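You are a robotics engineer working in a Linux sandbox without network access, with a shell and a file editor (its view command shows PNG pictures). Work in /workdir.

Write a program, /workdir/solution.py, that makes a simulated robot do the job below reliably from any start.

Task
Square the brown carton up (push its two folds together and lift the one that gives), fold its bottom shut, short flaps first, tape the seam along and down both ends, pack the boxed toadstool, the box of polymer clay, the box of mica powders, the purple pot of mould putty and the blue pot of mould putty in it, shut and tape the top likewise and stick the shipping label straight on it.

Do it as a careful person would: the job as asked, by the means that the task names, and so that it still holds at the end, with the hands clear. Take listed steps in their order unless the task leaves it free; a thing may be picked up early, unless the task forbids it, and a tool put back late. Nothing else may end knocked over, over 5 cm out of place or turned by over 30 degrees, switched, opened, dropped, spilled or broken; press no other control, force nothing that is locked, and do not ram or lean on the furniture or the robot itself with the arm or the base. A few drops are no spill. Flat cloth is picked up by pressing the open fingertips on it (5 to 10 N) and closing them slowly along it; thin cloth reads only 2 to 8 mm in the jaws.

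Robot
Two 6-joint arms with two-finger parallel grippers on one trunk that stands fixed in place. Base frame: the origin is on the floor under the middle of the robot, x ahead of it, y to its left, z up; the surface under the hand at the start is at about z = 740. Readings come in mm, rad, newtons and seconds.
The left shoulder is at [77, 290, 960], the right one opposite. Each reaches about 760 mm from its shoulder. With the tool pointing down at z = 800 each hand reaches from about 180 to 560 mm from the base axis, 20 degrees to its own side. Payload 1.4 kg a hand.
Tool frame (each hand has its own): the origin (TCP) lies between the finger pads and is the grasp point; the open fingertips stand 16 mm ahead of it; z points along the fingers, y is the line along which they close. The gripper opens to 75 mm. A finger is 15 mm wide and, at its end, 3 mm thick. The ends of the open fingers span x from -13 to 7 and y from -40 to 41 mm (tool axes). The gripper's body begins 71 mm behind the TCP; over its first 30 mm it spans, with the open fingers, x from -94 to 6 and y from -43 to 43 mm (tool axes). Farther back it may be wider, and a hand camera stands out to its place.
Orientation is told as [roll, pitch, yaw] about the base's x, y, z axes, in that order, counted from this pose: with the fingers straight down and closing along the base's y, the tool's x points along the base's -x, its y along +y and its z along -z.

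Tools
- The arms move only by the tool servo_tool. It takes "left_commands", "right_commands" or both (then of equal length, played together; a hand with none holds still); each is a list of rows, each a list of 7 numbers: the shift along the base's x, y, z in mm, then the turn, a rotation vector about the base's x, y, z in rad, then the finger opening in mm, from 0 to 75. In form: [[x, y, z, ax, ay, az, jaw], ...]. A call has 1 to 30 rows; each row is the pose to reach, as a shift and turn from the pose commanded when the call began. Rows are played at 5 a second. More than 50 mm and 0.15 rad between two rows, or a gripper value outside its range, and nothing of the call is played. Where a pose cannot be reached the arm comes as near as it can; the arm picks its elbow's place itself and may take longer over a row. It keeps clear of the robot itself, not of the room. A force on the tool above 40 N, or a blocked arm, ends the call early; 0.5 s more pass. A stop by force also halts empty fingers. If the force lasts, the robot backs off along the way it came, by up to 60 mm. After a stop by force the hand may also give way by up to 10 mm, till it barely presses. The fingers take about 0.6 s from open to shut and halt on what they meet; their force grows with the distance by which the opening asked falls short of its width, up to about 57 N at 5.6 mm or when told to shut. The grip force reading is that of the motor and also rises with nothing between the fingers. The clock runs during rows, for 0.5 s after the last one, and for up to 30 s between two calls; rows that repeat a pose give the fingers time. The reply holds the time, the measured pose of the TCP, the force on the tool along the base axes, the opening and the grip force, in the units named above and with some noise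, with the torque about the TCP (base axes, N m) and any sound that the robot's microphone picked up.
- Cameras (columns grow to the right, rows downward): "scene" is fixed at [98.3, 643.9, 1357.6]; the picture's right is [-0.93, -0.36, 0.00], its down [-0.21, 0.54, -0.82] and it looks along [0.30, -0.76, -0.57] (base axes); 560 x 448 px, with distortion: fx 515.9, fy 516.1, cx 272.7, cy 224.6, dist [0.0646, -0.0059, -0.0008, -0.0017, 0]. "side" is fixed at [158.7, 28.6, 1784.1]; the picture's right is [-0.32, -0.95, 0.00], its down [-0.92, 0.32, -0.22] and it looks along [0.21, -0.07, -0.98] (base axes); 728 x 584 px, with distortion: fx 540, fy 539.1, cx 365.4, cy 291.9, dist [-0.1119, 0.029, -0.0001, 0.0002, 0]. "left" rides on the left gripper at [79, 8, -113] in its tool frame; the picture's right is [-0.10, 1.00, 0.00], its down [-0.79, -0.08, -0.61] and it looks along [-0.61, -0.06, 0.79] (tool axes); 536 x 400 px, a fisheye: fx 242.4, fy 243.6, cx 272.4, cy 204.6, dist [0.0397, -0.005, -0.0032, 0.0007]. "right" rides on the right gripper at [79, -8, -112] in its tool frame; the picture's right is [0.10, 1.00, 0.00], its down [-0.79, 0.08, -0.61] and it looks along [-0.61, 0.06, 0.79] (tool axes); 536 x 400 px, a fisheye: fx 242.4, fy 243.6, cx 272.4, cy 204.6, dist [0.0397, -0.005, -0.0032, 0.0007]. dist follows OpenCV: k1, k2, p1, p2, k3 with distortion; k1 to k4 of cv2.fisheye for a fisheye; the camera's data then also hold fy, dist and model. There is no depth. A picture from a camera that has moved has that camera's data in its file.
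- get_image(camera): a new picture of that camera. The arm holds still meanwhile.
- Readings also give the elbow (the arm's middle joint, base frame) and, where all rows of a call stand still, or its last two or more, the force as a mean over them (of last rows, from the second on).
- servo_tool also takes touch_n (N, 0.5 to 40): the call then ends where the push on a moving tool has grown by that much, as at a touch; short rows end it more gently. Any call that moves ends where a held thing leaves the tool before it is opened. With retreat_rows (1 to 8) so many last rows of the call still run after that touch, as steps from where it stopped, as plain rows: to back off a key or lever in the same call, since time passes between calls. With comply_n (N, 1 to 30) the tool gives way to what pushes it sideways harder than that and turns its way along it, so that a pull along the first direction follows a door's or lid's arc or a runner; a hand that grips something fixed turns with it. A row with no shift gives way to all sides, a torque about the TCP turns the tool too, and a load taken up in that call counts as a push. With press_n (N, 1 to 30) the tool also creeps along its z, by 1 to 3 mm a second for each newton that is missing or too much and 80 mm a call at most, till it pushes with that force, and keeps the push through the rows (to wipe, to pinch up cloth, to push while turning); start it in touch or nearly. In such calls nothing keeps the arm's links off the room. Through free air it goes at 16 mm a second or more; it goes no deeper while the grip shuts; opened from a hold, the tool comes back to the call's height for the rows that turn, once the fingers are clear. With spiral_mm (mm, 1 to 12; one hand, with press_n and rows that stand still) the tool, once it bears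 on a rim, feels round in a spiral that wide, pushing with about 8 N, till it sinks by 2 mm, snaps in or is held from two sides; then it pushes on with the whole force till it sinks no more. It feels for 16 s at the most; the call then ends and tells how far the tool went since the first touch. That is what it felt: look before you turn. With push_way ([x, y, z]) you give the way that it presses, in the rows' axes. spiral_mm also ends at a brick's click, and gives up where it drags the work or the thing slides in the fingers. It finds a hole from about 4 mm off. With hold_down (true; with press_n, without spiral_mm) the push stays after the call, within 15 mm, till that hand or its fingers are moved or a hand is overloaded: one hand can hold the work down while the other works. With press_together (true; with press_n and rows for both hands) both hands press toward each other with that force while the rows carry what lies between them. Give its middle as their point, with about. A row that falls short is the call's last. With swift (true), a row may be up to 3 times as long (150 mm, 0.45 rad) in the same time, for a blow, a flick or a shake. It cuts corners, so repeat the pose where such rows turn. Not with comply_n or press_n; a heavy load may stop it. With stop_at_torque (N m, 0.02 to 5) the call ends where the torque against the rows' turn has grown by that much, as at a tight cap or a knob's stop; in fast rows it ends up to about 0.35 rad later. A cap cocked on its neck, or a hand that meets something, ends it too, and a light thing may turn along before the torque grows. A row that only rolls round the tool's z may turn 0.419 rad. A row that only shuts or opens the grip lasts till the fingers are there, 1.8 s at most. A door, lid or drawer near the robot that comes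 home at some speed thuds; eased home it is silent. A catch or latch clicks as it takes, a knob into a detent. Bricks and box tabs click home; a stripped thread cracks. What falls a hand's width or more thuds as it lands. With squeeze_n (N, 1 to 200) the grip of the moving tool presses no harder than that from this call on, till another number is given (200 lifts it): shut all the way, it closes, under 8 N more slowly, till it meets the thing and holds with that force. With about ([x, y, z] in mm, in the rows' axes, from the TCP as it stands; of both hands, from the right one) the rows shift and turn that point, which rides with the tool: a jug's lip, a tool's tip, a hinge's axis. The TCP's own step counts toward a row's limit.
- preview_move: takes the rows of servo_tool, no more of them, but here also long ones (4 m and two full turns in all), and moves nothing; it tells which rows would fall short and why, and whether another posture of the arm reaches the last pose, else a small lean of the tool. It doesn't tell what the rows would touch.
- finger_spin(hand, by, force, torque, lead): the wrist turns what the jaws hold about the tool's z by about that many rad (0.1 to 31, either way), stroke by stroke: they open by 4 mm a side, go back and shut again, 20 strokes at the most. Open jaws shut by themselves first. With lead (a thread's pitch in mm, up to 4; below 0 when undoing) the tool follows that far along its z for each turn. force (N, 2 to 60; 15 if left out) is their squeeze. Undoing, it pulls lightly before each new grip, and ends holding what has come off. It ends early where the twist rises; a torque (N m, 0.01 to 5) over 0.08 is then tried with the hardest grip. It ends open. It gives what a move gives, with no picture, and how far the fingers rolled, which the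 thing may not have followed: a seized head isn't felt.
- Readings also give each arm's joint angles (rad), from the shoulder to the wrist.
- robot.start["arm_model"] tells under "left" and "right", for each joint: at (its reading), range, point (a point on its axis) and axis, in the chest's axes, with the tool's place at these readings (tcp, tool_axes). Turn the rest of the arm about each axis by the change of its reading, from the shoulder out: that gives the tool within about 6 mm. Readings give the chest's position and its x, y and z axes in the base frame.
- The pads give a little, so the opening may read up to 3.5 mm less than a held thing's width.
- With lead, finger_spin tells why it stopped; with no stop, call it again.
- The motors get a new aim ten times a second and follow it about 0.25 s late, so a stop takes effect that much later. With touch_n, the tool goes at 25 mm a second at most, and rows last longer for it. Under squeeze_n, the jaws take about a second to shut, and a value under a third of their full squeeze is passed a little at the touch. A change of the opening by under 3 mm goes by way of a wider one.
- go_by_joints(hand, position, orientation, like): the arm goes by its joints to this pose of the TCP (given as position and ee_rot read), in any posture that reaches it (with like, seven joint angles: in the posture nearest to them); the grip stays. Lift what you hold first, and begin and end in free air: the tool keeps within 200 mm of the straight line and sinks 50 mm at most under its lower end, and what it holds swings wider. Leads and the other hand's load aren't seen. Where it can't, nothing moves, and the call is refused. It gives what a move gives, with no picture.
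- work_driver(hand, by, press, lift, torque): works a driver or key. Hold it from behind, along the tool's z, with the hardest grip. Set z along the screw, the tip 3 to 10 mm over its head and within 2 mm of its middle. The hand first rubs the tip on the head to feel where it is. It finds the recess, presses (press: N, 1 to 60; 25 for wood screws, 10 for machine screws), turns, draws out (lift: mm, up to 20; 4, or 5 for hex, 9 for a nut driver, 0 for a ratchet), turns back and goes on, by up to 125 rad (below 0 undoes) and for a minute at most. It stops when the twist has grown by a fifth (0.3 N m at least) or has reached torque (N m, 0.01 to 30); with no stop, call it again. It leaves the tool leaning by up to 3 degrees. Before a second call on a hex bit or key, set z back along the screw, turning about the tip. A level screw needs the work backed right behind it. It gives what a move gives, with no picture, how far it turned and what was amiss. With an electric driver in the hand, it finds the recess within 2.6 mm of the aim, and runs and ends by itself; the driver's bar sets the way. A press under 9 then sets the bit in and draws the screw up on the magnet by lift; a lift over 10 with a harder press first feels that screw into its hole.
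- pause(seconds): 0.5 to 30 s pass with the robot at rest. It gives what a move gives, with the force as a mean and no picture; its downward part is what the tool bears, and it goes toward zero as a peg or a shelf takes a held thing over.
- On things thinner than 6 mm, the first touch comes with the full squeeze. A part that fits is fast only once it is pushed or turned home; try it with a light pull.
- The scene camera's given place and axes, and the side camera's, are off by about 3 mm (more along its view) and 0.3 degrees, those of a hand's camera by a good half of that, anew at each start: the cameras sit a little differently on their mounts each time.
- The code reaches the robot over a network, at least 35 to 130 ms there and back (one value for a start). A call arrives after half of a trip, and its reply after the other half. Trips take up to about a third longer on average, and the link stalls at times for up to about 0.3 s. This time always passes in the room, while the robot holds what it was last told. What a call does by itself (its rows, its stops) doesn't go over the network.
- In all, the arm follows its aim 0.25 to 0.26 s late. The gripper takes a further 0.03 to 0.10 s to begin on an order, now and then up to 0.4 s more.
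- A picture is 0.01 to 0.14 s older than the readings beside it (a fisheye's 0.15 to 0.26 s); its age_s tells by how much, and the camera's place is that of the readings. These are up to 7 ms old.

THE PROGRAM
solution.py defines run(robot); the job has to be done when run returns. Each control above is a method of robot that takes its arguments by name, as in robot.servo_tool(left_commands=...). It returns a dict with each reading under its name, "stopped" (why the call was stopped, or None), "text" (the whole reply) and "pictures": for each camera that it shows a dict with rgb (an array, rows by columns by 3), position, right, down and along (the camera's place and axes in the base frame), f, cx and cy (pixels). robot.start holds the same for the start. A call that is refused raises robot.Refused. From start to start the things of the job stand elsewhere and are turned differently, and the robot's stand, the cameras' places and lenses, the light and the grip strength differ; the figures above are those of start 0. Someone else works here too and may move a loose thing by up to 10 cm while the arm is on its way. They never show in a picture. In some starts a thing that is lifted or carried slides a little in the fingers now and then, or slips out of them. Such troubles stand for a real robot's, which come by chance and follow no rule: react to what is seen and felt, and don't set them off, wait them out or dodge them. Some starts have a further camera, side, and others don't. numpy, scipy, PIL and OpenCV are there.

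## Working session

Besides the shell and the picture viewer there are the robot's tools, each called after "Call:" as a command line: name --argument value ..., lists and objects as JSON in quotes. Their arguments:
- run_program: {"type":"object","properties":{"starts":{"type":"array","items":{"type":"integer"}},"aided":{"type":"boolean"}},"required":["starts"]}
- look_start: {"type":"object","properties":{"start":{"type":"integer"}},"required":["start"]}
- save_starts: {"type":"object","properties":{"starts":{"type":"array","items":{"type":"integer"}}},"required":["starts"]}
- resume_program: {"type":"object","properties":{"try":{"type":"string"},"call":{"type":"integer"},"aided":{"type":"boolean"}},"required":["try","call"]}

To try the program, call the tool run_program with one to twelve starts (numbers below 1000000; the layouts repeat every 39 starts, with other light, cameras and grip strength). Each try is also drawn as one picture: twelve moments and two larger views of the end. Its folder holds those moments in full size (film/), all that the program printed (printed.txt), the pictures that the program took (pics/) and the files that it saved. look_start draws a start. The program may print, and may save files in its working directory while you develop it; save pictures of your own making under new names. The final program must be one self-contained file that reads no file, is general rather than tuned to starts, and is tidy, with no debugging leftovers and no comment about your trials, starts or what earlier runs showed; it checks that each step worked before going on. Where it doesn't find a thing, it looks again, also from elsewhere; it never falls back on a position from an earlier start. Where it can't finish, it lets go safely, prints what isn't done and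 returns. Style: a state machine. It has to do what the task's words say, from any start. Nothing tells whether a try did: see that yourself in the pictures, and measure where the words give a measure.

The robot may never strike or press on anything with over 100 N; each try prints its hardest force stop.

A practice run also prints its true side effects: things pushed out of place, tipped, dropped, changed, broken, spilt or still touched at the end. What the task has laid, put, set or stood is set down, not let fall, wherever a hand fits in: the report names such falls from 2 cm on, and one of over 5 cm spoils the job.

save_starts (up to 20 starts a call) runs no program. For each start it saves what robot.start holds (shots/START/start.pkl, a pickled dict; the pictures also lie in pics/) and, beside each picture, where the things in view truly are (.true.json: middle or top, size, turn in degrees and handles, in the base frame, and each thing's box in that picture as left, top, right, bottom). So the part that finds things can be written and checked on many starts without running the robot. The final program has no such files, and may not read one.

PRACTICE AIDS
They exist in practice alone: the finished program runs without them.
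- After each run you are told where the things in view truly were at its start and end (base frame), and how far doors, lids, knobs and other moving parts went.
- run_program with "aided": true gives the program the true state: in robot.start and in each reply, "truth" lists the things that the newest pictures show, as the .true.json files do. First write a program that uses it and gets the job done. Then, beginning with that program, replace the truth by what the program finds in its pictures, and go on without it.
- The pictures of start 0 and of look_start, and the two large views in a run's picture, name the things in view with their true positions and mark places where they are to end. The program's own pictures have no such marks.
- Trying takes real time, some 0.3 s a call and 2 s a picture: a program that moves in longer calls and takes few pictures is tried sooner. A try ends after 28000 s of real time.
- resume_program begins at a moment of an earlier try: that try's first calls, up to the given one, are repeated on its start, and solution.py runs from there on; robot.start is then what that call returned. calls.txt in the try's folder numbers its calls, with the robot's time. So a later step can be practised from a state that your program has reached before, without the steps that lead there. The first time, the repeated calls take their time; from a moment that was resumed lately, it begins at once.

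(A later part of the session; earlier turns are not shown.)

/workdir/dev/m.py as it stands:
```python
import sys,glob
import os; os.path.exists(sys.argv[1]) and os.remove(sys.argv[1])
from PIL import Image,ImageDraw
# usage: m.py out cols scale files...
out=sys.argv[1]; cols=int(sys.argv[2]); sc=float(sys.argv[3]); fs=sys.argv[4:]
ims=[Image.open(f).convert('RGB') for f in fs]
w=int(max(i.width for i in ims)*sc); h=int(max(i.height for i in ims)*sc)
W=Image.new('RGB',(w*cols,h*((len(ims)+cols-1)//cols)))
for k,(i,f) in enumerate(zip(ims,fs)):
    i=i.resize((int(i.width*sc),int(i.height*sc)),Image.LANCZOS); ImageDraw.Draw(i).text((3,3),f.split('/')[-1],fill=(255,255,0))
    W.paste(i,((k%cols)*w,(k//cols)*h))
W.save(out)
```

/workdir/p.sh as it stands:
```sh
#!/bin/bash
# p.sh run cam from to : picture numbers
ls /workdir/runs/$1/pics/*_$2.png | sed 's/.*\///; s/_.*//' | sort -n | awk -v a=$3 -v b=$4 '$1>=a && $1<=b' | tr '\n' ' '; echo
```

```bash
cd /workdir; grep -n "PLAIN_GRIP\|TAPING_GRIP\|^VISITS\|^DOWN\|^ANY_WAY" solution.py; grep -n "def closing_along" -A12 solution.py; grep -n "def tool_axes" -A10 solution.py;  grep -n "def rate" -A28 solution.py; grep -n "def eased" -A16 solution.py; grep -n "def slack" -A10 solution.py; grep -n "def carry" -A14 solution.py; cat mk.sh final.sh; cat dev/sub.py; grep -n "" runs/095_start390030/calls.txt | awk -F: '$1>=770 && $1<=830' | cut -d: -f2 | tr '\n' ';'
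```

```text
18:DOWN = np.diag([-1.0, 1.0, -1.0])
97:ANY_WAY = Rotation.random(8000, random_state=1).as_matrix()
1195:PLAIN_GRIP, TAPING_GRIP = turn(Y, -10) @ DOWN, turn(Y, -27) @ turn(Z, 180) @ DOWN
1198:VISITS = {"inspect": 120, "recover": 30, "pack": 25, "fold_short_flap": 16, "press_long_flaps": 14, "survey": 3}
1859:                          for grip in (PLAIN_GRIP, TAPING_GRIP)]], 0)
1861:        self.take(arm, self.gun, self.gun.at(Gun.GRIP), self.gun.axes @ PLAIN_GRIP)
1874:            self.take(self.right, gun, gun.at(Gun.GRIP), gun.axes @ PLAIN_GRIP)
1882:        self.take(right, self.gun, self.gun.at(Gun.GRIP), self.gun.axes @ TAPING_GRIP)
90:def closing_along(line, step=6):
91-    """All tool orientations whose fingers close along a line."""
92-    first = tool_axes(np.cross(line, vec(0.3, 0.5, 0.8)), y=line)
93-    return np.array([turn(line, a) @ first @ turn(Z, b) for a in range(0, 360, step) for b in (0, 180)])
94-
95-
96-NUDGES = np.array([turn(turn(Z, a) @ X, b) for b in range(0, 60, 3) for a in range(0, 360, 20)])
97-ANY_WAY = Rotation.random(8000, random_state=1).as_matrix()
98-
99-
100-class Chain:
101-    """Kinematics of one arm: a turning base, three pitch joints, a wrist yaw and a roll. Takes arrays of poses."""
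102-    JOINTS = [0, 1, 3, 4, 5, 6]
82:def tool_axes(z, y=None, x=None):
83-    """Tool orientation with the fingers along z, and y (or x) as near as can be to the one given."""
84-    z = unit(z)
85-    y = np.cross(z, x) if y is None else y
86-    y = unit(y - z * np.dot(y, z))
87-    return np.column_stack([np.cross(y, z), y, z])
88-
89-
90-def closing_along(line, step=6):
91-    """All tool orientations whose fingers close along a line."""
92-    first = tool_axes(np.cross(line, vec(0.3, 0.5, 0.8)), y=line)
394:    def rate(self, points, axes, jaw, blocks, touched=(), others=None):
395-        """Rates strokes, given as points (T, 3) or (N, T, 3) and tool axes (N, T, 3, 3): 1 is roomy, 0 just possible.
396-
397-        The balls at the steered point may meet the touched blocks. others are the other arm's balls."""
398-        q = self.angles(points, axes)
399-        score = self.slack(q).min(-1) / 0.25
400-        able = np.flatnonzero(score > 0)
401-        score[score <= 0] -= 100
402-        if len(able):
403-            centres, radii = self.balls(q[able], jaw)
404-            wanted = self.room_wanted()
405-            gap = gaps(centres, radii, blocks)
406-            far = wanted > 3
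407-            gap[..., far] = np.minimum(gap[..., far], gaps(centres[..., far, :], radii[far], touched))
408-            if others is not None:
409-                gap = np.minimum(gap, gaps_between(centres, radii, *others) - np.maximum(wanted, 12) - self.berth * far)
410-            score[able] = np.minimum(score[able], (gap / wanted).min((-1, -2)))
411-        return np.minimum(score, 0.9 + 0.1 * score)
412-
413-    def route(self, goal, jaw, blocks, others):
414-        """Joint angles to pass on the way to a goal so that the arm keeps clear and holds no load far out; or None."""
415-        start, steps = self.aim, np.linspace(0, 1, 9)[:, None]
416-        weights = vec(450, 450, 400, 260, 200, 120)
417-
418-        def gap(q):
419-            centres, radii = self.balls(q, jaw)
420-            return np.minimum(gaps(centres, radii, blocks), gaps_between(centres, radii, *others) - 20 - self.berth)
421-
422-        at_ends = gap(np.array([start, goal]))
--
2095:    def rate_laying(self, goal, points, axes):
2096-        """Rates pinches on the label, given in its frame, for laying it down and sliding off it."""
2097-        strokes = goal.at(points[:, None] + [(30, 0, 100), (0, 0, 6), (-30, 0, 14)])
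2098-        axes = goal.axes @ turn(Y, LABEL_DIP) @ axes[:, None]
2099-        holders = [self.left.balls(self.left.angles(*self.label_hold(goal, lean=lean)), 0) for lean in (-0.7, 0, 0.7)]
2100-        sliding = [self.right.rate(strokes[:, 1:], axes, 8, self.room(), self.carton.body(), holder) for holder in holders]
2101-        return np.minimum(self.right.rate(strokes[:, :1], axes, 0, self.room()), np.max(sliding, 0))
2102-
2103-    def plan_pinch(self, label):
2104-        """The pinch on the label's free end that leaves most room, both at the printer and on the carton."""
2105-        yaw, pitch, side = np.mgrid[-75:76:5, 5:30:4, -1:2:2].reshape(3, -1)
2106-        axes, hanging = (np.array([tool_axes(turn(Z, a) @ turn(Y, b) @ X, y=s * Z) for a, b, s in zip(yaw, slope, side)])
2107-                         for slope in (pitch, 0 * pitch))
2108-        depth = -44 + 3 * min(self.visits["pinch"], 2) + pitch / 12 - 3 * abs(sin(yaw))
2109-        points = np.column_stack([depth, -14 * sin(yaw), 0 * yaw])
2110-        strokes = label.at(np.stack([points - 45 * axes[:, :, 2] * (1, 1, 0), points, points + 80 * Z], 1))
2111-        self.right.steer(TIP)
2112-        score = np.minimum(self.right.rate(strokes, label.axes @ axes[:, None], 50, self.room(self.printer) + self.carton.blocks()),
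2113-                           np.max([self.rate_laying(goal, points, hanging) for goal in self.label_goals()], 0))
2114-        best = (np.minimum(score, 0.7) - abs(yaw) / 200 - abs(pitch - 20) / 100).argmax()
2115-        return Pinch(score[best], strokes[best], label.axes @ axes[best], points[best], hanging[best])
2116-
2117-    def make_room(self):
2118-        """Moves the carton to where it leaves the hand most room at the printer."""
2119-        start, scores = self.carton, {}
2120-        _, t, n = start.frame()
2121-        for along, across in ((45, 0), (45, 30), (45, -40), (80, 0), (80, 30), (80, -40), (80, 55)):
2122-            x, y, _ = start.origin + along * t + across * n
2123-            self.carton = replace(start, x=x, y=y)
346:    def eased(self, p, R):
347-        """The tool's axes, tilted no more than it takes to reach a place."""
348-        return NUDGES[np.minimum(self.slack(self.angles(p, NUDGES @ R)), 0).argmax()] @ R
349-
350-    def shortfall(self, p, R):
351-        """About how far the arm truly stays short of a pose; nearly stretched, it loses the reach that calibration added."""
352-        return max(0, self.chain.base[0] - self.base[0]) * np.clip(3.5 * (0.7 - self.angles(p, R)[..., 2]), 0, 1)
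353-
354-    def strain(self, q, push):
355-        """How far a push bends the arm; from 1 on, the robot takes it for blocked at the end of a call."""
356-        p, R = self.chain.forward(np.array([q, q - self.torques(q, push)[1] / self.STIFFNESS]))[:2]
357-        return max(norm(p[0] - p[1]) / 100, norm(rotvec(R[0] @ R[1].T)) / 0.3)
358-
359-    def command(self, q, push):
360-        """The pose to send so that the arm truly comes to these angles and pushes there with that force."""
361-        self.way = np.clip(self.way + (q - self.aim) / 0.004, -1, 1)
362-        self.aim = q
155:    def slack(self, q):
156-        """The least distance (rad) of any joint from its limits."""
157-        return np.minimum(q - self.low, self.high - q).min(-1)
158-
159-
160-class Block:
161-    """An oriented box of some colour."""
162-    SIGNS = np.array([(i, j, k) for i in (-1, 1) for j in (-1, 1) for k in (-1, 1)])
163-
164-    def __init__(self, colour, centre, size, axes=LEVEL):
165-        self.colour, self.centre, self.half, self.axes = colour, np.array(centre, float), np.array(size, float) / 2, axes
--
343:    def slack(self, q):
344-        return self.chain.slack(q - self.offset)
345-
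346-    def eased(self, p, R):
347-        """The tool's axes, tilted no more than it takes to reach a place."""
348-        return NUDGES[np.minimum(self.slack(self.angles(p, NUDGES @ R)), 0).argmax()] @ R
349-
350-    def shortfall(self, p, R):
351-        """About how far the arm truly stays short of a pose; nearly stretched, it loses the reach that calibration added."""
352-        return max(0, self.chain.base[0] - self.base[0]) * np.clip(3.5 * (0.7 - self.angles(p, R)[..., 2]), 0, 1)
353-
328:    def carry(self, thing, point, axes):
329-        """From now on a thing is in the hand; the steered point and the tool's axes are given in the thing's frame."""
330-        balls = np.column_stack([self.point + (thing.balls[:, :3] - point) @ axes, thing.balls[:, 3]])
331-        self.load = Load(thing, point, axes, thing.mass, self.point + (thing.balance - point) @ axes, balls)
332-
333-    def held(self):
334-        """The thing in the hand, as it hangs there."""
335-        p, R = self.pose()
336-        posture = R @ self.load.axes.T
337-        x, y, level = p - posture @ self.load.point
338-        return replace(self.load.thing, x=x, y=y, heading=0, level=level, posture=posture)
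339-
340-    def angles(self, p, R):
341-        return self.chain.inverse(p - R @ self.point, R)
342-
#!/bin/bash
# mk.sh [checkpoint.pkl]; env X=extra file, FIRST, LAST, N, CAMS, HYB=1, D=checkpoint for the dry run only
cd /workdir; cat src/*.py dev/debug.py $X > solution.py
echo "FIRST='$FIRST'; LAST='$LAST'; MAXREC=${R:-3}" >> solution.py
if [ -n "$CAMS" ]; then echo "CAMS='$CAMS'.split()" >> solution.py; fi
if [ -n "$1" ]; then echo "STATE='$(base64 -w0 $1)'" >> solution.py; fi
if [ -n "$1$D" ]; then python3 dev/dry.py ${D:-$1} 2>&1 | tail -${N:-3}; else python3 -c "import solution" && echo built; fi
#!/bin/bash
cd /workdir; cat src/*.py | grep -v '# DEBUG$' > solution.py; python3 -c "import solution" && python3 -m pyflakes solution.py 2>/dev/null; wc -l solution.py
def sub(f,a,b,n=1):
    import glob
    f=glob.glob('/workdir/src/%s*.py'%f)[0] if f.isdigit() else '/workdir/'+f
    s=open(f).read(); assert s.count(a)>=1,('missing',a); assert n==0 or s.count(a)==n,('count',s.count(a),a); open(f,'w').write(s.replace(a,b))
def method(f,name,text):
    import glob,re
    f=glob.glob('/workdir/src/%s*.py'%f)[0]; s=open(f).read()
    m=list(re.finditer(r'^( *)def %s\(.*?(?=^\1(?:def |@|# ---|class )|^\S|\Z)'%name,s,re.S|re.M)); assert len(m)==1,(name,len(m)); m=m[0]
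    old=m.group(0); open(f,'w').write(s[:m.start()]+(text.strip('\n')+old[len(old.rstrip('\n')):] if text else '')+s[m.end():])
770 1268.2 s go_by_joints;771 1269.3 s pause;772 1270.0 s go_by_joints;773 1271.1 s pause;774 1272.7 s servo_tool;775 1274.3 s servo_tool;776 1275.9 s servo_tool;777 1279.4 s servo_tool;778 1282.2 s servo_tool;779 1284.0 s servo_tool;780 1285.1 s pause;781 1285.1 s get_image;782 1285.2 s get_image;783 1285.3 s get_image;784 1285.4 s get_image;785 1287.2 s pause;786 1287.3 s get_image;787 1287.4 s get_image;788 1287.6 s get_image;789 1287.7 s get_image;790 1289.6 s servo_tool;791 1292.0 s servo_tool;792 1293.1 s pause;793 1293.2 s get_image;794 1293.3 s get_image;795 1293.4 s get_image;796 1293.5 s get_image;797 1297.3 s servo_tool;798 1301.1 s servo_tool;799 1302.2 s servo_tool;800 1303.3 s pause;801 1303.4 s get_image;802 1303.5 s get_image;803 1303.6 s get_image;804 1303.7 s get_image;805 1305.0 s pause;806 1306.6 s servo_tool;807 1308.2 s servo_tool;808 1309.8 s servo_tool;809 1313.3 s servo_tool;810 1316.5 s servo_tool;811 1320.1 s servo_tool;812 1321.0 s servo_tool;813 1325.2 s servo_tool;814 1328.0 s servo_tool;815 1329.0 s pause;816 1329.1 s get_image;817 1329.2 s get_image;818 1329.3 s get_image;819 1329.5 s get_image;820 1331.2 s pause;821 1331.2 s get_image;822 1331.3 s get_image;823 1331.5 s get_image;824 1331.5 s get_image;825 1332.8 s pause;826 1334.4 s servo_tool;827 1336.2 s servo_tool;828 1337.8 s servo_tool;829 1340.6 s servo_tool;830 1343.6 s servo_tool;
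```

```bash
cd /workdir; for c in scene side left right; do ./p.sh 095_start390030 $c 700 880; done; ls dev; ls -t runs | head -3; ls ck* -d 2>/dev/null
```

```text
716 723 746 752 777 783 788 796 817 822 829 837 852 857 870 875 
719 726 749 754 780 785 790 798 820 825 832 840 855 860 873 878 
718 725 748 753 779 819 824 831 839 854 859 872 877 
717 724 747 778 784 789 797 818 823 830 838 853 858 871 876 
a10.py
a11.py
a2.py
a3.py
a4.py
a5.py
a6.py
a7.py
a8.py
a9.py
b1.py
b2.py
b3.py
b4.py
c.py
cal2.py
cam.py
col.py
collect.py
dbg.py
debug.py
dry.py
e1.py
e10.py
e11.py
e12.py
e13.py
e14.py
e15.py
e16.py
e17.py
e18.py
e19.py
e2.py
e20.py
e21.py
e22.py
e23.py
e24.py
e25.py
e3.py
e4.py
e5.py
e6.py
e7.py
e8.py
e9.py
f1.py
f2.py
f3.py
g1.py
g2.py
g3.py
g4.py
g5.py
g6.py
gaphook.py
h1.py
h2.py
kin.py
lb.py
ld.py
m.py
noside.py
off.py
old_job.py
rig.py
rl.py
slow.py
sub.py
sv.py
syn.py
true_eyes.py
vw.py
x.py
x_label2.py
095_start390026
095_start390037
095_start390029
```

```bash
cd /workdir; cat dev/debug.py; cat dev/dry.py; cat dev/ld.py; cat all.sh; P=runs/095_start390030/pics; python3 dev/m.py /tmp/a.png 4 0.6 $P/780_side.png $P/785_side.png $P/784_right.png $P/790_side.png $P/789_right.png $P/798_side.png $P/797_right.png $P/820_side.png $P/825_side.png $P/823_right.png $P/754_side.png $P/747_right.png; sed -n '745,772p' runs/095_start390030/calls.txt | tr '\n' ';'
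```

```text
import pickle, time, sys, base64, zlib, io
np.set_printoptions(precision=1,suppress=True,linewidth=200)
TRUTH={}; HEARD=[]; JOB=[None]; COUNT=[0]; DRY=False; CAMS=('scene',); SUPPORT=[]; SCORES={}; HYBRID=False; FRESH={}; LINES=[]
_print=print
def print(*a):
    if DRY: return _print(*a)
    with open('log.txt','a') as f: _print(*a,file=f)
def note(rig,reply,rows):
    if max(r[2] for r in rows)>.9: HEARD.append('strain %.2f'%max(r[2] for r in rows)); DRY and print(HEARD.pop(),sys._getframe(3).f_code.co_name,sys._getframe(3).f_lineno)
    HEARD.extend(l[7:] if l.startswith('heard') else l[:12]+l[-130:] for l in reply['text'].split('\n') if l.startswith(('heard','right hand','left hand','stopped')))
LIM=False
def rated(arm,score,R,points,turns,jaw,blocks,touched):
    if score<.3 and LIM:
        P=np.reshape(points,(-1,3))
        for p,M in zip(P,np.broadcast_to(turns@R,(len(P),3,3))): print('   z',M[:,2],'slack %.2f'%arm.slack(arm.angles(p,M)),len(blocks)); limits(arm,p,M,jaw,blocks+list(touched))
    if score<.3: print('  tight',sys._getframe(2).f_code.co_name,sys._getframe(2).f_lineno,arm.side,'%.2f'%score)
def upd(r):
    seen={}
    for t in r.get('truth',[]):
        n=t['name'].replace('brown carton ','')
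        if n in seen and 'pot' in n: n+='2'
        seen[n]=t
    for n in ('right wall','back wall'):
        if n in seen and 'left wall' not in seen: seen['left wall']={'now':seen[n]['now'] if n[0]=='r' else 180-seen[n]['now']}
    for n,t in seen.items():
        if n.startswith(('box','pot','leaflet','label printer')) and 'centre' in t and t['centre'][2]<900:
            W=TRUTH.setdefault('where',{}).setdefault(n.rstrip('2'),[]); d=min([norm(vec(*t['centre'])-w) for w in W],default=0)
            if not W or d>3: W.append(vec(*t['centre']))
            if 3<d<70: HEARD.append('MOVED %s %d'%(n.split()[-1],d))
    TRUTH.update(seen); FRESH.update(seen); return seen
def gauge(t):
    a,b=TRUTH.get('gauge',{'g':(t,t)})['g']; p=b.at((t.origin-a.origin)@a.axes)
    return replace(t,x=p[0],y=p[1],heading=t.heading+b.heading-a.heading)
def truly(guess,T=FRESH):
    if DRY: return guess
    if isinstance(guess,Gun) and 'red tape gun' in T and guess.level==TABLE:
        g=T['red tape gun']; p=vec(*g['centre'])+turn(Z,g['yaw'])@vec(37,9,0); return gauge(Gun(p[0],p[1],g['yaw']))
    if isinstance(guess,Printer) and 'shipping label' in T:
        l=T['shipping label']; return gauge(Printer(*l['centre'][:2],l['yaw']+90))
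    if isinstance(guess,Label) and 'shipping label' in T:
        l=T['shipping label']; return gauge(Label(*l['centre'][:2],l['yaw']+90,l['centre'][2]))
    if isinstance(guess,Flat) and 'brown carton' in T:
        c=T['brown carton']; m=vec(*c['centre'])-turn(Z,c['yaw']+180)@X*75; return gauge(Flat(m[0],m[1],(c['yaw']+180)%360))
    if isinstance(guess,Carton) and 'brown carton' in TRUTH:
        T=TRUTH; c=T['brown carton']; k=replace(guess,x=0,y=0,heading=(c['yaw']+180)%360,corner=T['left wall']['now'])
        if abs(c['tilt']-min(k.roll,360-k.roll))>10: return None
        m=vec(*c['centre'])+76.5*k.across*(-1 if k.roll>=180 else 1)
        end=' top flap' if k.roll>=180 else ' bottom flap'; names=('left','right')+(('front','back') if k.roll>=180 else ('back','front'))
        return gauge(replace(k,x=m[0],y=m[1],**{s:T.get(n+end,{'now':0})['now'] for s,n in zip(SIDES,names)}))
    if isinstance(guess,Item):
        c=[gauge(replace(guess,x=t['centre'][0],y=t['centre'][1],heading=guess.heading if guess.round else t['yaw'],level=t['centre'][2]-t['size'][2]/2)) for n,t in T.items() if 'size' in t and n.rstrip('2') in guess.name]
        return min(c,key=lambda t:norm(t.origin-guess.origin)) if c else None
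def delta(a,b):
    if not(a and b): return '-'
    v=[a.x-b.x,a.y-b.y,(a.heading-b.heading+90)%180-90]+([getattr(a,k)-getattr(b,k) for k in('corner',*SIDES)] if isinstance(a,Carton) and isinstance(b,Carton) else [a.level-b.level])
    return '('+','.join('%d'%round(x) for x in v)+')'
def show(k):
    return '%s%d(%d,%d,%d)c%d[%d,%d,%d,%d]'%('r',*np.round([k.roll,k.x,k.y,k.heading,k.corner,k.left,k.right,k.far,k.near])) if isinstance(k,Carton) else '(%d,%d,%d)'%(k.x,k.y,k.heading) if k else '-'
def heard():
    s='+'.join(HEARD).replace(', ',''); HEARD.clear(); return '' if DRY else s
def surveyed(job,views,support):
    open('survey.pkl','wb').write(pack_state((job,[v.raw for v in views],TRUTH),1))
    TRUTH.pop('gauge',0); t=truly(job.carton,TRUTH)
    if t: TRUTH['gauge']={'g':(t,job.carton)}
    print('survey',show(job.carton),delta(job.carton,t),'%.2f'%(support[:,0]/support[:,1].clip(1)).min(),*[delta(k,truly(k,TRUTH)) for k in job.things()[1:]],heard()); print('  ',*LINES); LINES.clear()
_View=View.__init__
def _init(s,camera,rgb,q,balls): _View(s,camera,rgb,q,balls); s.raw=(camera,rgb,q,balls)
View.__init__=_init
_look=Eyes.look
RENDER=False
def look(s,*a,**k): FRESH.clear(); return [] if DRY and not RENDER else _look(s,*a,**k)
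Eyes.look=look
_locate=locate
def locate(guesses,views,scenery=(),share=.5,**k):
    thing=guesses[0]
    if DRY and not RENDER: return thing
    if len(views)>8:
        SUPPORT.clear(); got=_locate(guesses,views,scenery,share,**k); LINES.append(SUPPORT[0]); return got
    t=truly(thing) if not k else None; SUPPORT.clear()
    got=_locate(guesses,views,scenery,share,**k)
    if got and not k and type(got)!=type(thing) or isinstance(got,Carton) and got.roll!=thing.roll: t=truly(got)
    open(f'v{COUNT[0]:03d}.pkl','wb').write(pack_state(dict(guess=thing,truth=t,got=got,k=k,scenery=scenery,views=[v.raw for v in views]),1))
    f=sys._getframe(1)
    while f.f_code.co_name in('see','<genexpr>','<listcomp>'): f=f.f_back
    print(COUNT[0],f.f_code.co_name,thing.name.split()[-1 if 'pot' not in thing.name else 0],show(t or got),'guess',delta(thing,t or got),'err',delta(got,t) if got else 'NONE',*SUPPORT,heard()); COUNT[0]+=1
    return got
def snap(job,tag,cams=None,save=False):
    if DRY: return {}
    FRESH.clear()
    for c in (cams or CAMS) if "where" in TRUTH else ():
        r=job.rig.robot.get_image(camera=c)
        cv2.imwrite(f's{COUNT[0]:03d}_{tag.rstrip("0123456789,-")}_{c}.png',r['pictures'][c]['rgb'][...,::-1])
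    seen=FRESH; c=seen.get('brown carton')
    print(COUNT[0],tag,' '.join('%s=%.0f'%(''.join(w[0] for w in n.split()[:2]),t['now']) for n,t in sorted(seen.items()) if abs(t.get('now',0))>2.5 and n not in('back wall','right wall')), ('(%d,%d,%d|%d,%d)'%(*c['centre'],c['yaw']+180,c['tilt'])) if c else '', *['%s(%d,%d,%d)w%.0f'%(a.side[0],*np.round(a.pose()[0]-a.p),a.width) for a in job.rig.arms],heard())
    COUNT[0]+=1
    return seen
class Counted:
    def __init__(s,robot,n,first):
        s._r=robot; s.n=n; s.start={**first,**robot.start}; s.Refused=robot.Refused; s.time=0
    def __getattr__(s,k):
        f=getattr(s._r,k)
        def g(*a,**kw):
            r=f(*a,**kw); s.n+=1; s.time=r.get('time',s.time)
            if k=='get_image': upd(r)
            return r
        return g
def pack_state(o,level=6):
    class P(pickle.Pickler):
        def persistent_id(s,x):
            if isinstance(x,Counted): return 'robot'
            if isinstance(x,type) and x.__module__==Job.__module__: return x.__name__
    b=io.BytesIO(); P(b).dump(o); return zlib.compress(b.getvalue(),level)
def unpack_state(data,robot=None):
    class U(pickle.Unpickler):
        def persistent_load(s,k): return robot if k=='robot' else globals()[k]
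    return U(io.BytesIO(zlib.decompress(data))).load()
def checkpoint(job,name):
    n=job.rig.robot.n; print('CK',n,name,'t=%d'%job.rig.robot.time)
    if not DRY: open(f'ck_{n}.pkl','wb').write(pack_state((job,name,n,TRUTH,COUNT[0])))
def begin(robot):
    robot=Counted(robot,0,{})
    if 'STATE' in globals():
        job,name,robot.n,T,COUNT[0]=unpack_state(base64.b64decode(STATE),robot); TRUTH.update(T)
    else:
        upd(robot.start); job=Job(robot); name='survey'
    JOB[0]=job
    return job,name
def troubled(job,e):
    import traceback; print('TROUBLE',[(f.name,f.lineno) for f in traceback.extract_tb(e.__traceback__)[1:]],heard(),*LINES); LINES.clear(); snap(job,'trouble')
def stepped(job,state):
    name=state.__name__ if state else None
    if name!='inspect': checkpoint(job,name)
    if DRY==False and LAST and job.visits[name]>=job.visits0[name]+3 and name not in('inspect','pack','recover'): return None
    if name==LAST or name=='recover' and (DRY or job.visits['recover']>=MAXREC): return None
    return state
def run(robot):
    job,name=begin(robot); job.visits['recover']=0; job.visits0=Counter(job.visits)
    if (FIRST or name)!='survey': Job.survey=getattr(Job,FIRST or name)
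    job.run()
def limits(arm,p,R,jaw,blocks,rise=(0,)):
    out=[]
    for h in rise:
        c,r=arm.balls(arm.angles(p+h*Z,R),jaw); w=arm.room_wanted(); hb=arm.hand_balls(jaw)
        for j,b in enumerate(blocks):
            g=b.distance(c)-r; i=(g/w).argmin(); out.append((round(g[i]/w[i],2),round(g[i],1),h,b.colour,j,hb[i].round().tolist() if i<len(hb) else i-len(hb)))
    print('   limits',*[str(o).replace('np.float64','') for o in sorted(out,key=lambda o:o[0])[:3]])
Rig.squeeze=200
VERB=False
def flap_log(job,arm,bent,k,angle,force):
    d=arm.pose()[0]-bent.on_flap(k,0,0)[0]; i=-d@bent.side(k)[1]
    if not DRY: HEARD.append('%d:%d/%d/%.1f'%(angle,np.degrees(np.arctan2(i,d[2]))+6,np.hypot(i,d[2]),force))
Job.doubted={}
def presurvey(job,views):
    if not DRY: open('pre.pkl','wb').write(pack_state((job,[v.raw for v in views],TRUTH),1))
Job.fallen=set()
import os; os.environ['OMP_NUM_THREADS']=os.environ['OPENBLAS_NUM_THREADS']='1'
import sys,pickle,numpy as np,time,base64
sys.path.insert(0,'/workdir'); import solution as S
class Fake:
    class Refused(Exception): pass
    def __init__(s):
        s.start=pickle.load(open(f'/workdir/shots/1/start.pkl','rb')); s.r=dict(s.start); s.r['text']='heard: rip'
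        s.ch={}; s.cmd={}; s.q={}
        for d in S.unpack_state(base64.b64decode(S.STATE),None)[0].rig.arms: s.ch[d.side]=d.nominal; s.cmd[d.side]=d.sent; s.r[d.side+"_joint angles"]=np.insert(d.q,2,0)
    def servo_tool(s,**k):
        for a in s.ch:
            if a+'_commands' in k:
                p,R=s.cmd[a]; arm=getattr(S.JOB[0],a)
                for row in k[a+'_commands']:
                    s.cmd[a]=(p+row[:3],S.rot(row[3:6])@R)
                s.q[a]=arm.aim-arm.offset-arm.FLEX*sum(arm.torques(arm.aim,arm.push))
                s.r[a+'_joint angles']=np.insert(s.q[a],2,0); s.r[a+'_grip_width']=row[6]; s.r[a+'_position']=s.cmd[a][0]
                s.r[a+'_ee_rot']=S.Rotation.from_matrix(s.cmd[a][1]@S.DOWN).as_euler('xyz'); n=len(k[a+'_commands'])
        s.r['time']+=n/5+.5
        return dict(s.r)
    def pause(s,seconds): s.r['time']+=seconds; return dict(s.r)
    def get_image(s,camera):
        j=S.JOB[0]; c=j.eyes.cameras[camera]; v=S.View.__new__(S.View); v.p,R=c.place(c.arm and c.arm.true_angles(),0*c.error)
        things=[j.table,j.carton,*j.things(),*j.packed]+[j.label]*bool(j.label) if j.slots else s.world
        for a in j.rig.arms:
            if a.load.thing:
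                p,M=a.pose(); M=M@a.load.axes.T; x,y,z=p-M@a.load.point; things.append(S.replace(a.load.thing,x=x,y=y,level=z,heading=0,posture=M))
        col=v.cast(c.grid.reshape(-1,3)@R.T,[b for t in things for b in t.looks()])[0].reshape(c.grid.shape[:2])
        pal=np.array([np.exp([S.TINTS.get(k,[(0,0)])[0][0],0,S.TINTS.get(k,[(0,0)])[0][1]])*{S.WHITE:200,S.DARK:40,S.UNSEEN:60}.get(k,105)-8 for k in range(11)])
        return dict(pictures={camera:dict(rgb=S.cv2.resize(np.uint8(pal[col]),c.shape))})
    def preview_move(s,**k): return dict(s.r)
    def go_by_joints(s,**k): return dict(s.r)
files=[os.path.abspath(f) for f in sys.argv[1:]]; os.makedirs('/tmp/dry',exist_ok=True); os.chdir('/tmp/dry'); S.DRY=True; S.check_grip=lambda *a:0
for ck in files:
    print('==',ck[9:]); S.STATE=base64.b64encode(open(ck,'rb').read()); f=Fake()
    if os.environ.get('RENDER'):
        S.RENDER=True; st=S.unpack_state(open(ck,'rb').read(),S.Counted(f,0,{})); j=st[0]
        if os.environ['RENDER']=='2':
            f.world=[j.table,j.carton,*j.things()]; S.STATE=base64.b64encode(S.pack_state((S.Job(j.rig.robot),'survey',0,{},0)))
    t=time.time(); S.run(f); print('time %d cpu %d'%(f.r['time'],time.time()-t))
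import sys,base64; sys.path.insert(0,'/workdir')
import solution as S
from solution import *
def load(f):
    job,name,n,T,c=S.unpack_state(open(f,'rb').read(),None); S.TRUTH.update(T); S.DRY=True; return job
#!/bin/bash
# dry run on synthetic layouts (env A, B: globs)
cd /workdir; ./mk.sh >/dev/null; python3 dev/syn.py >/dev/null 2>&1; python3 dev/dry.py syn/${A:-0?}.pkl > /tmp/d0.txt 2>&1 & python3 dev/dry.py syn/${B:-1?}.pkl > /tmp/d1.txt 2>&1; wait
cat /tmp/d0.txt /tmp/d1.txt | grep -v -E "^CK|box|pot of|park|in hand|The job|^time" | tr -s ' ' | tr '\n' ';' | sed -E 's/== syn\//\n/g; s/.pkl//g; s/tight //g; s/fold_long_flaps/long/g; s/ 1[0-9]{3}| 2[0-9]{3}//g' | cut -c1-200
745 1229.8 s servo_tool;746 1230.9 s pause;747 1230.9 s get_image;748 1231.0 s get_image;749 1231.2 s get_image;750 1237.5 s servo_tool;751 1238.6 s pause;752 1238.6 s get_image;753 1238.8 s get_image;754 1238.9 s get_image;755 1242.5 s servo_tool;756 1245.3 s servo_tool;757 1248.1 s servo_tool;758 1249.2 s servo_tool;759 1250.3 s pause;760 1250.4 s get_image;761 1250.5 s get_image;762 1250.6 s get_image;763 1255.4 s servo_tool;764 1257.0 s servo_tool;765 1258.0 s servo_tool;766 1259.4 s servo_tool;767 1264.3 s servo_tool;768 1266.4 s servo_tool;769 1267.4 s pause;770 1268.2 s go_by_joints;771 1269.3 s pause;772 1270.0 s go_by_joints;
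```

View /tmp/a.png

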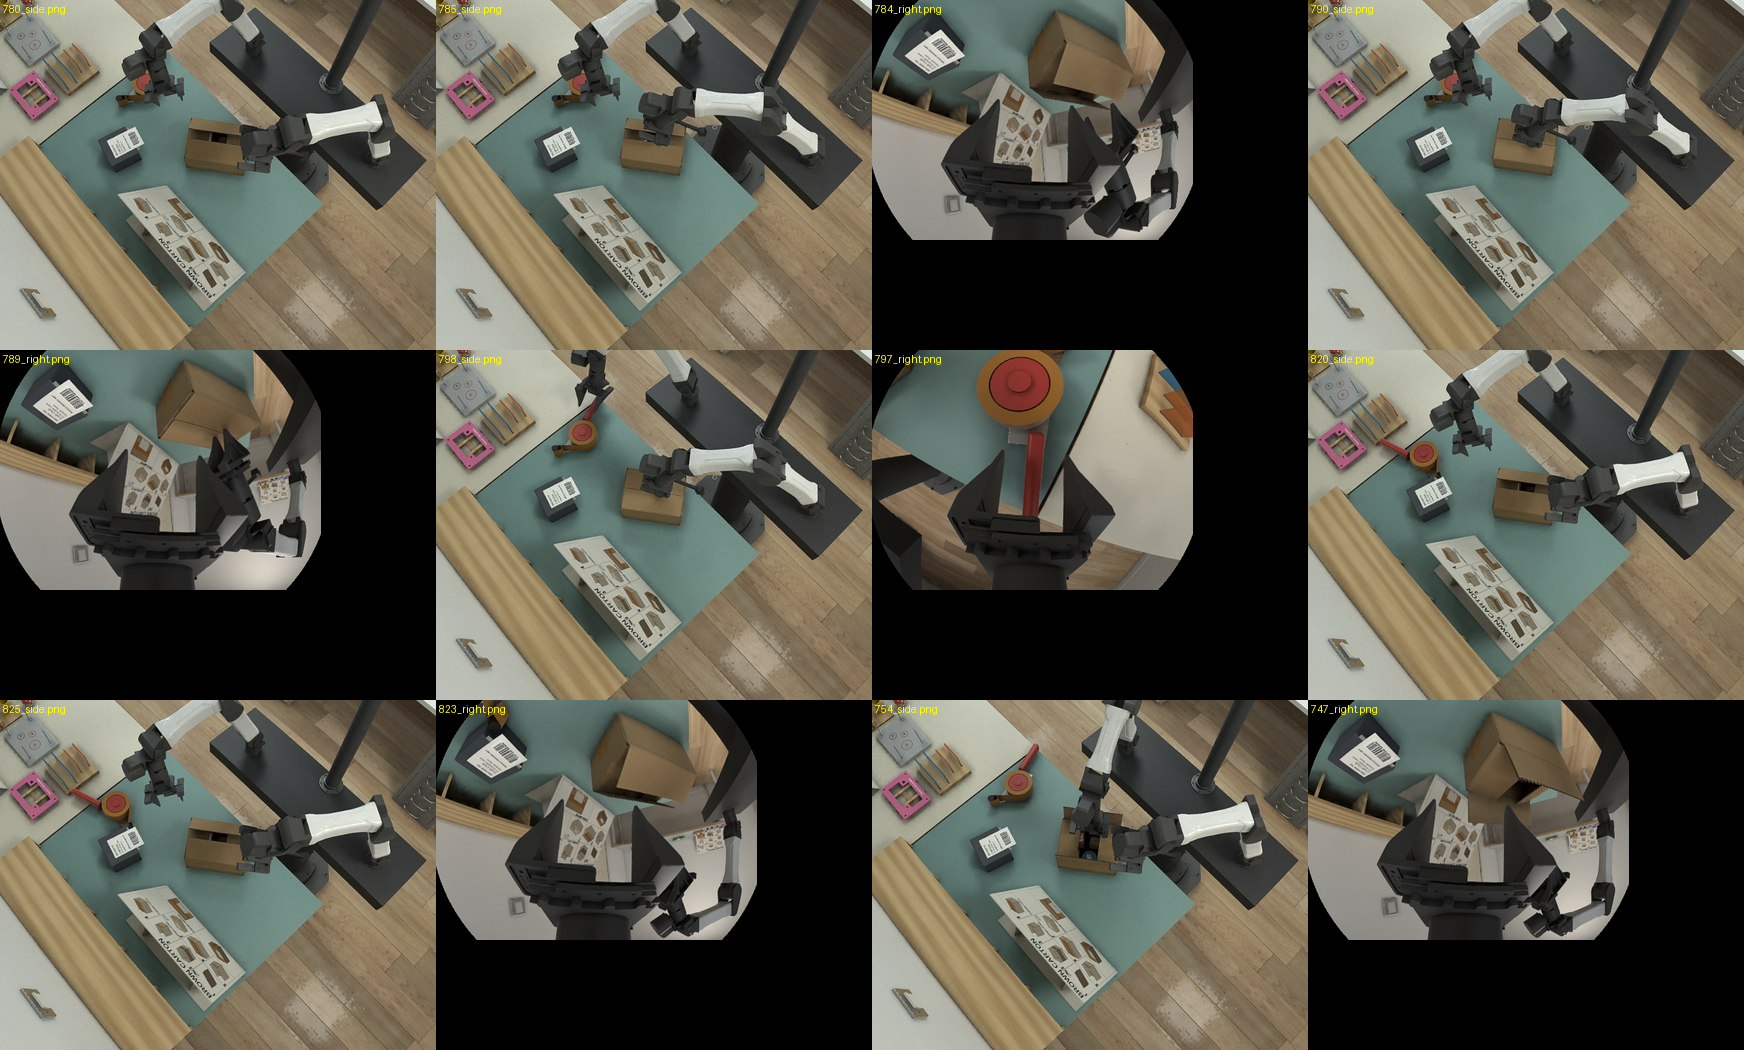

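```bash
cd /workdir; sed -n 100,158p solution.py; grep -n "def move" -A48 solution.py; grep -n "def gaps\b" -A12 solution.py; grep -n "def park_gun" -B2 -A32 src/50*.py; grep -n "def take(" -A18 src/50*.py; ls syn | head -30; ls runs/092_start151/ck* | head -5; grep -n "class Table" -A22 solution.py
```

```text
class Chain:
    """Kinematics of one arm: a turning base, three pitch joints, a wrist yaw and a roll. Takes arrays of poses."""
    JOINTS = [0, 1, 3, 4, 5, 6]
    SHOULDER, UPPER, FORE, LINK = 20.0, 264.0, vec(245, 0, 60), 74.0
    WRIST = vec(-44, 0, -166.3)
    AHEAD = np.array([[0.0, 0, 1], [0, 1, 0], [-1, 0, 0]])

    def __init__(self, start, side):
        model = start["arm_model"][side]
        self.sign = 1 if side == "left" else -1
        self.base = vec(*model["point"][0][:2], model["point"][1][2]) + start["chest position"]
        low, high = np.array(model["range"])[self.JOINTS].T
        self.low = low + vec(0.1, -0.6 - low[1], 0.36, 0.07, 0.1, 0.12)
        self.high = high - vec(0.1, 0.1, 0.1, 0.07, 0.1, 0.12)
        self.tilt = LEVEL

    def moved(self, error):
        """The same arm on a base that is shifted (three values) and tilted (two)."""
        chain = copy(self)
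        chain.base, chain.tilt = self.base + error[:3], rot((*error[3:], 0))
        return chain

    def forward(self, q):
        """The TCP, the tool's axes, and a point and the axis of each joint."""
        s = self.sign
        q = np.moveaxis(q, -1, 0)
        plane = self.tilt @ about(2, -s * q[0])
        link = plane @ about(1, q[1] + q[2] + q[3] - math.pi / 2)
        hand = link @ about(2, s * (q[4] - math.pi / 2))
        R = hand @ about(0, -s * q[5]) @ self.AHEAD
        shoulder = self.base + self.SHOULDER * plane[..., 0]
        elbow = shoulder + self.UPPER * (plane @ about(1, q[1]))[..., 2]
        pitch = elbow + plane @ about(1, q[1] + q[2] - math.pi / 2) @ self.FORE
        wrist = pitch + self.LINK * link[..., 0]
        points = np.broadcast_arrays(self.base, shoulder, elbow, pitch, wrist, wrist)
        axes = np.broadcast_arrays(-s * Z, *[plane[..., 1]] * 3, s * link[..., 2], -s * hand[..., 0])
        return wrist - R @ self.WRIST, R, np.stack(points, -2), np.stack(axes, -2)

    def inverse(self, p, R):
        """Joint angles for a pose of the TCP, whatever their limits; the elbow's goes below zero out of reach."""
        s = self.sign
        x, y, z = np.moveaxis((p + R @ self.WRIST - self.base) @ self.tilt, -1, 0)
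        heading = np.arctan2(y, x)
        M = about(2, -heading) @ self.tilt.T @ R @ self.AHEAD.T
        pitch = np.arctan2(-M[..., 2, 0], M[..., 0, 0])
        out = np.hypot(x, y) - self.SHOULDER - self.LINK * np.cos(pitch)
        up = z + self.LINK * np.sin(pitch)
        fore, crank = norm(self.FORE), math.atan2(self.FORE[2], self.FORE[0])
        c = (out * out + up * up - self.UPPER ** 2 - fore ** 2) / (2 * self.UPPER * fore)
        bend = np.arccos(np.clip(c, -1, 1)) - 2 * np.maximum(c - 1, 0)
        lift = np.arctan2(out, up) - np.arctan2(fore * np.sin(bend), self.UPPER + fore * np.cos(bend))
        return np.stack([-s * heading, lift, bend + crank, pitch - lift - bend - crank + math.pi / 2,
                         math.pi / 2 + s * np.arcsin(np.clip(M[..., 1, 0], -1, 1)),
                         -s * np.arctan2(-M[..., 1, 2], M[..., 1, 1])], -1)

    def slack(self, q):
        """The least distance (rad) of any joint from its limits."""
        return np.minimum(q - self.low, self.high - q).min(-1)

116:    def moved(self, error):
117-        """The same arm on a base that is shifted (three values) and tilted (two)."""
118-        chain = copy(self)
119-        chain.base, chain.tilt = self.base + error[:3], rot((*error[3:], 0))
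120-        return chain
121-
122-    def forward(self, q):
123-        """The TCP, the tool's axes, and a point and the axis of each joint."""
124-        s = self.sign
125-        q = np.moveaxis(q, -1, 0)
126-        plane = self.tilt @ about(2, -s * q[0])
127-        link = plane @ about(1, q[1] + q[2] + q[3] - math.pi / 2)
128-        hand = link @ about(2, s * (q[4] - math.pi / 2))
129-        R = hand @ about(0, -s * q[5]) @ self.AHEAD
130-        shoulder = self.base + self.SHOULDER * plane[..., 0]
131-        elbow = shoulder + self.UPPER * (plane @ about(1, q[1]))[..., 2]
132-        pitch = elbow + plane @ about(1, q[1] + q[2] - math.pi / 2) @ self.FORE
133-        wrist = pitch + self.LINK * link[..., 0]
134-        points = np.broadcast_arrays(self.base, shoulder, elbow, pitch, wrist, wrist)
135-        axes = np.broadcast_arrays(-s * Z, *[plane[..., 1]] * 3, s * link[..., 2], -s * hand[..., 0])
136-        return wrist - R @ self.WRIST, R, np.stack(points, -2), np.stack(axes, -2)
137-
138-    def inverse(self, p, R):
139-        """Joint angles for a pose of the TCP, whatever their limits; the elbow's goes below zero out of reach."""
140-        s = self.sign
141-        x, y, z = np.moveaxis((p + R @ self.WRIST - self.base) @ self.tilt, -1, 0)
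142-        heading = np.arctan2(y, x)
143-        M = about(2, -heading) @ self.tilt.T @ R @ self.AHEAD.T
144-        pitch = np.arctan2(-M[..., 2, 0], M[..., 0, 0])
145-        out = np.hypot(x, y) - self.SHOULDER - self.LINK * np.cos(pitch)
146-        up = z + self.LINK * np.sin(pitch)
147-        fore, crank = norm(self.FORE), math.atan2(self.FORE[2], self.FORE[0])
148-        c = (out * out + up * up - self.UPPER ** 2 - fore ** 2) / (2 * self.UPPER * fore)
149-        bend = np.arccos(np.clip(c, -1, 1)) - 2 * np.maximum(c - 1, 0)
150-        lift = np.arctan2(out, up) - np.arctan2(fore * np.sin(bend), self.UPPER + fore * np.cos(bend))
151-        return np.stack([-s * heading, lift, bend + crank, pitch - lift - bend - crank + math.pi / 2,
152-                         math.pi / 2 + s * np.arcsin(np.clip(M[..., 1, 0], -1, 1)),
153-                         -s * np.arctan2(-M[..., 1, 2], M[..., 1, 1])], -1)
154-
155-    def slack(self, q):
156-        """The least distance (rad) of any joint from its limits."""
157-        return np.minimum(q - self.low, self.high - q).min(-1)
158-
159-
160-class Block:
161-    """An oriented box of some colour."""
162-    SIGNS = np.array([(i, j, k) for i in (-1, 1) for j in (-1, 1) for k in (-1, 1)])
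163-
164-    def __init__(self, colour, centre, size, axes=LEVEL):
--
475:    def move(self, paths, speed=100, spin=0.5):
476-        """Straight moves. paths maps arms to waypoints (place, axes, jaw, push); what is None or left out stays."""
477-        rows = {arm: [] for arm in paths}
478-        last = {arm: (arm.p, arm.R, arm.jaw, arm.push) for arm in paths}
479-        for i in range(max(map(len, paths.values()))):
480-            goals, count = {}, 1
481-            for arm, path in paths.items():
482-                given = tuple(path[min(i, len(path) - 1)]) + (None,) * 4
483-                goal = goals[arm] = [old if new is None else new for old, new in zip(last[arm], given)]
484-                goal[1] = arm.eased(*goal[:2])
485-                if i >= len(path) - 1:
486-                    goal[3] = goal[3] / max(1, arm.strain(arm.angles(*goal[:2]), goal[3]) / 0.85)
487-                count = max(count, math.ceil(5 * max(norm(goal[0] - last[arm][0]) / speed,
488-                                                     norm(rotvec(goal[1] @ last[arm][1].T)) / spin,
489-                                                     norm(goal[3] - last[arm][3]) / 6)))
490-            for arm, (p, R, jaw, push) in goals.items():
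491-                p0, R0, jaw0, push0 = last[arm]
492-                for t in np.arange(1, count + 1) / count:
493-                    q = arm.angles(p0 + t * (p - p0), rot(t * rotvec(R @ R0.T)) @ R0)
494-                    if arm.slack(q) < -0.08:
495-                        raise Trouble(f"the {arm.side} hand cannot reach {p.round()}")
496-                    rows[arm].append((q, jaw0 + t * (jaw - jaw0), push0 + t * (push - push0)))
497-            last = goals
498-        self.play(rows)
499-
500-    def follow(self, arm, route, jaw, speed):
501-        """Takes an arm through a list of joint angles."""
502-        rows, q0, speed = [], arm.aim, speed / (1 + arm.load.mass)
503-        for q in route:
504-            count = math.ceil(5 * max(norm(arm.pose(q)[0] - arm.pose(q0)[0]) / speed, norm(q - q0) * 250 / speed, 0.1))
505-            rows += [(q0 + t * (q - q0), jaw if rows else arm.jaw, NO_PUSH) for t in np.arange(1, count + 1) / count]
506-            q0 = q
507-        self.play({arm: rows})
508-
509-    def play(self, rows):
510-        """Plays rows (joint angles, jaw, push), cut into calls that the robot accepts."""
511-        arms = list(rows)
512-        queue = list(zip(*[[arm.command(q, push) + (arm.strain(q, push), jaw) for q, jaw, push in rows[arm]]
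513-                           for arm in arms]))
514-        for arm in arms:
515-            q, arm.jaw, arm.push = rows[arm][-1]
516-            (arm.p, arm.R), arm.idle = arm.pose(q), False
517-        fine, before = [], [arm.sent for arm in arms]
518-        while queue:
519-            steps = [(row[0] - p, rotvec(row[1] @ R.T)) for row, (p, R) in zip(queue[0], before)]
520-            if any(norm(shift) > 48 or norm(twist) > 0.14 for shift, twist in steps):
521-                queue.insert(0, [(p + shift / 2, rot(twist / 2) @ R, *row[2:])
522-                                 for (shift, twist), (p, R), row in zip(steps, before, queue[0])])
523-            else:
229:def gaps(centres, radii, blocks):
230-    """For each ball the gap to the nearest block."""
231-    flat = centres.reshape(-1, 3)
232-    least = np.full(len(flat), 500.0)
233-    for block in blocks:
234-        np.minimum(least, block.distance(flat), out=least)
235-    return least.reshape(centres.shape[:-1]) - radii
236-
237-
238-def gaps_between(centres, radii, others, other_radii):
239-    """For each ball the gap to the nearest of some other balls."""
240-    flat = centres.reshape(-1, 3)
241-    least = [(cdist(part, others) - other_radii).min(-1) for part in np.array_split(flat, len(flat) // 1000 + 1)]
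676-        return bool(held)
677-
678:    def park_gun(self):
679-        """Lays the gun out of the way, turned so that the wrist can take it as taping needs."""
680-        arm, flat = self.right, self.carton
681-        arm.steer(PAD)
682-        places = [Gun(*self.table.at(vec(ahead, -aside, 0))[:2], heading)
683-                  for ahead in range(80, 320, 20) for aside in (785, 810) for heading in range(0, 91, 5)]
684-        balls, axes = np.array([gun.at(Gun.balls[:, :3]) for gun in places]), np.array([gun.axes for gun in places])
685-        strokes = np.array([gun.at(Gun.GRIP + np.outer((0, 55), Z)) for gun in places])
686-        score = np.min([gaps(balls, Gun.balls[:, 3], self.around(self.gun) + flat.blocks()).min(-1) / 50,
687-                        *[arm.rate(strokes, axes[:, None] @ grip, 65, self.trunk() + self.around(self.gun)) / 0.6
688-                          for grip in (PLAIN_GRIP, TAPING_GRIP)]], 0)
689-        best = (np.minimum(score, 1) - norm(balls - self.gun.at(Gun.balls[:, :3])).mean(-1) / 1000).argmax()
690-        print("  park %.2f" % score[best], show(self.gun), show(places[best]))  # DEBUG
691-        self.take(arm, self.gun, self.gun.at(Gun.GRIP), self.gun.axes @ PLAIN_GRIP)
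692-        self.gun_home = self.gun_home or self.gun
693-        self.lay_gun(places[best])
694-        self.parked = True
695-        return self.inspect
696-
697-    def lay_gun(self, goal):
698-        self.lay(self.right, goal)
699-        self.gun = self.confirm(goal, self.right)
700-
701-    def return_gun(self):
702-        gun, home = self.gun, self.gun_home
703-        if home and not gun.close_to(home):
704-            self.take(self.right, gun, gun.at(Gun.GRIP), gun.axes @ PLAIN_GRIP)
705-            self.lay_gun(home)
706-        return self.finish
707-
708-    def tape(self):
709-        """Rolls one strip up one end, along the seam and down the other end, while the left hand steadies the carton."""
710-        carton, left, right, move = self.carton, self.left, self.right, self.rig.move
621:    def take(self, arm, thing, p, R):
622-        """Grips the gun or an item at a point, from above, and lifts it."""
623-        point, axes = (p - thing.origin) @ thing.axes, thing.axes.T @ R
624-        arm.steer(PAD)
625-        for leeway in (2.5, 1):
626-            self.go(arm, thing.at(point) + 55 * Z, thing.axes @ axes, min(75, thing.width + thing.leeway))
627-            expected, thing = thing, self.confirm(thing, arm, leeway=leeway)
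628-            self.note(thing)
629-            if thing.close_to(expected):
630-                break
631-        self.rig.squeeze = thing.squeeze
632-        self.rig.move({arm: [(thing.at(point), thing.axes @ axes), ()] + 2 * jaws(0)}, speed=55)
633-        check_grip(arm, thing.name, thing.width - 7, thing.width + 7)
634-        arm.carry(thing, point, axes)
635-        self.rig.move({arm: [(arm.p + 55 * Z,)]}, speed=60)
636-
637-    def lay(self, arm, goal, p=None, R=None):
638-        """Sets down what a hand carries, with the grip at a point or else as it was taken."""
639-        move, inside = self.rig.move, goal.level > TABLE
00.pkl
01.pkl
02.pkl
03.pkl
04.pkl
05.pkl
06.pkl
07.pkl
08.pkl
09.pkl
10.pkl
11.pkl
12.pkl
13.pkl
14.pkl
15.pkl
16.pkl
17.pkl
18.pkl
19.pkl
places.pkl
runs/092_start151/ck_119.pkl
runs/092_start151/ck_135.pkl
runs/092_start151/ck_162.pkl
runs/092_start151/ck_194.pkl
runs/092_start151/ck_224.pkl
632:class Table(Thing):
633-    """The table top, from its front left corner on."""
634-    PARTS = [(Block, TEAL, (330, -440, -0.5), (660, 880, 1), LEVEL)]
635-
636-    def blocks(self):
637-        return self.solids([(Block, TEAL, (500, -900, -100), (1000, 1800, 200), LEVEL)])
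638-
639-    def margin(self, points):
640-        """How far points lie within its edges."""
641-        ahead, left, _ = np.moveaxis((points - self.origin) @ self.axes, -1, 0)
642-        return np.minimum(ahead, 440 - abs(left + 440))
643-
644-    def bears(self, points):
645-        return self.margin(points) > 0
646-
647-
648-class Leaflet(Thing):
649-    """The instructions on their stand."""
650-    PARTS = [(Block, WHITE, (-29, 0, 132.5), (2, 420, 297), turn(Y, 27))]
651-
652-
653-class Printer(Thing):
654-    """The label printer, from the middle of the label on it; the label's free end points against the heading."""
```

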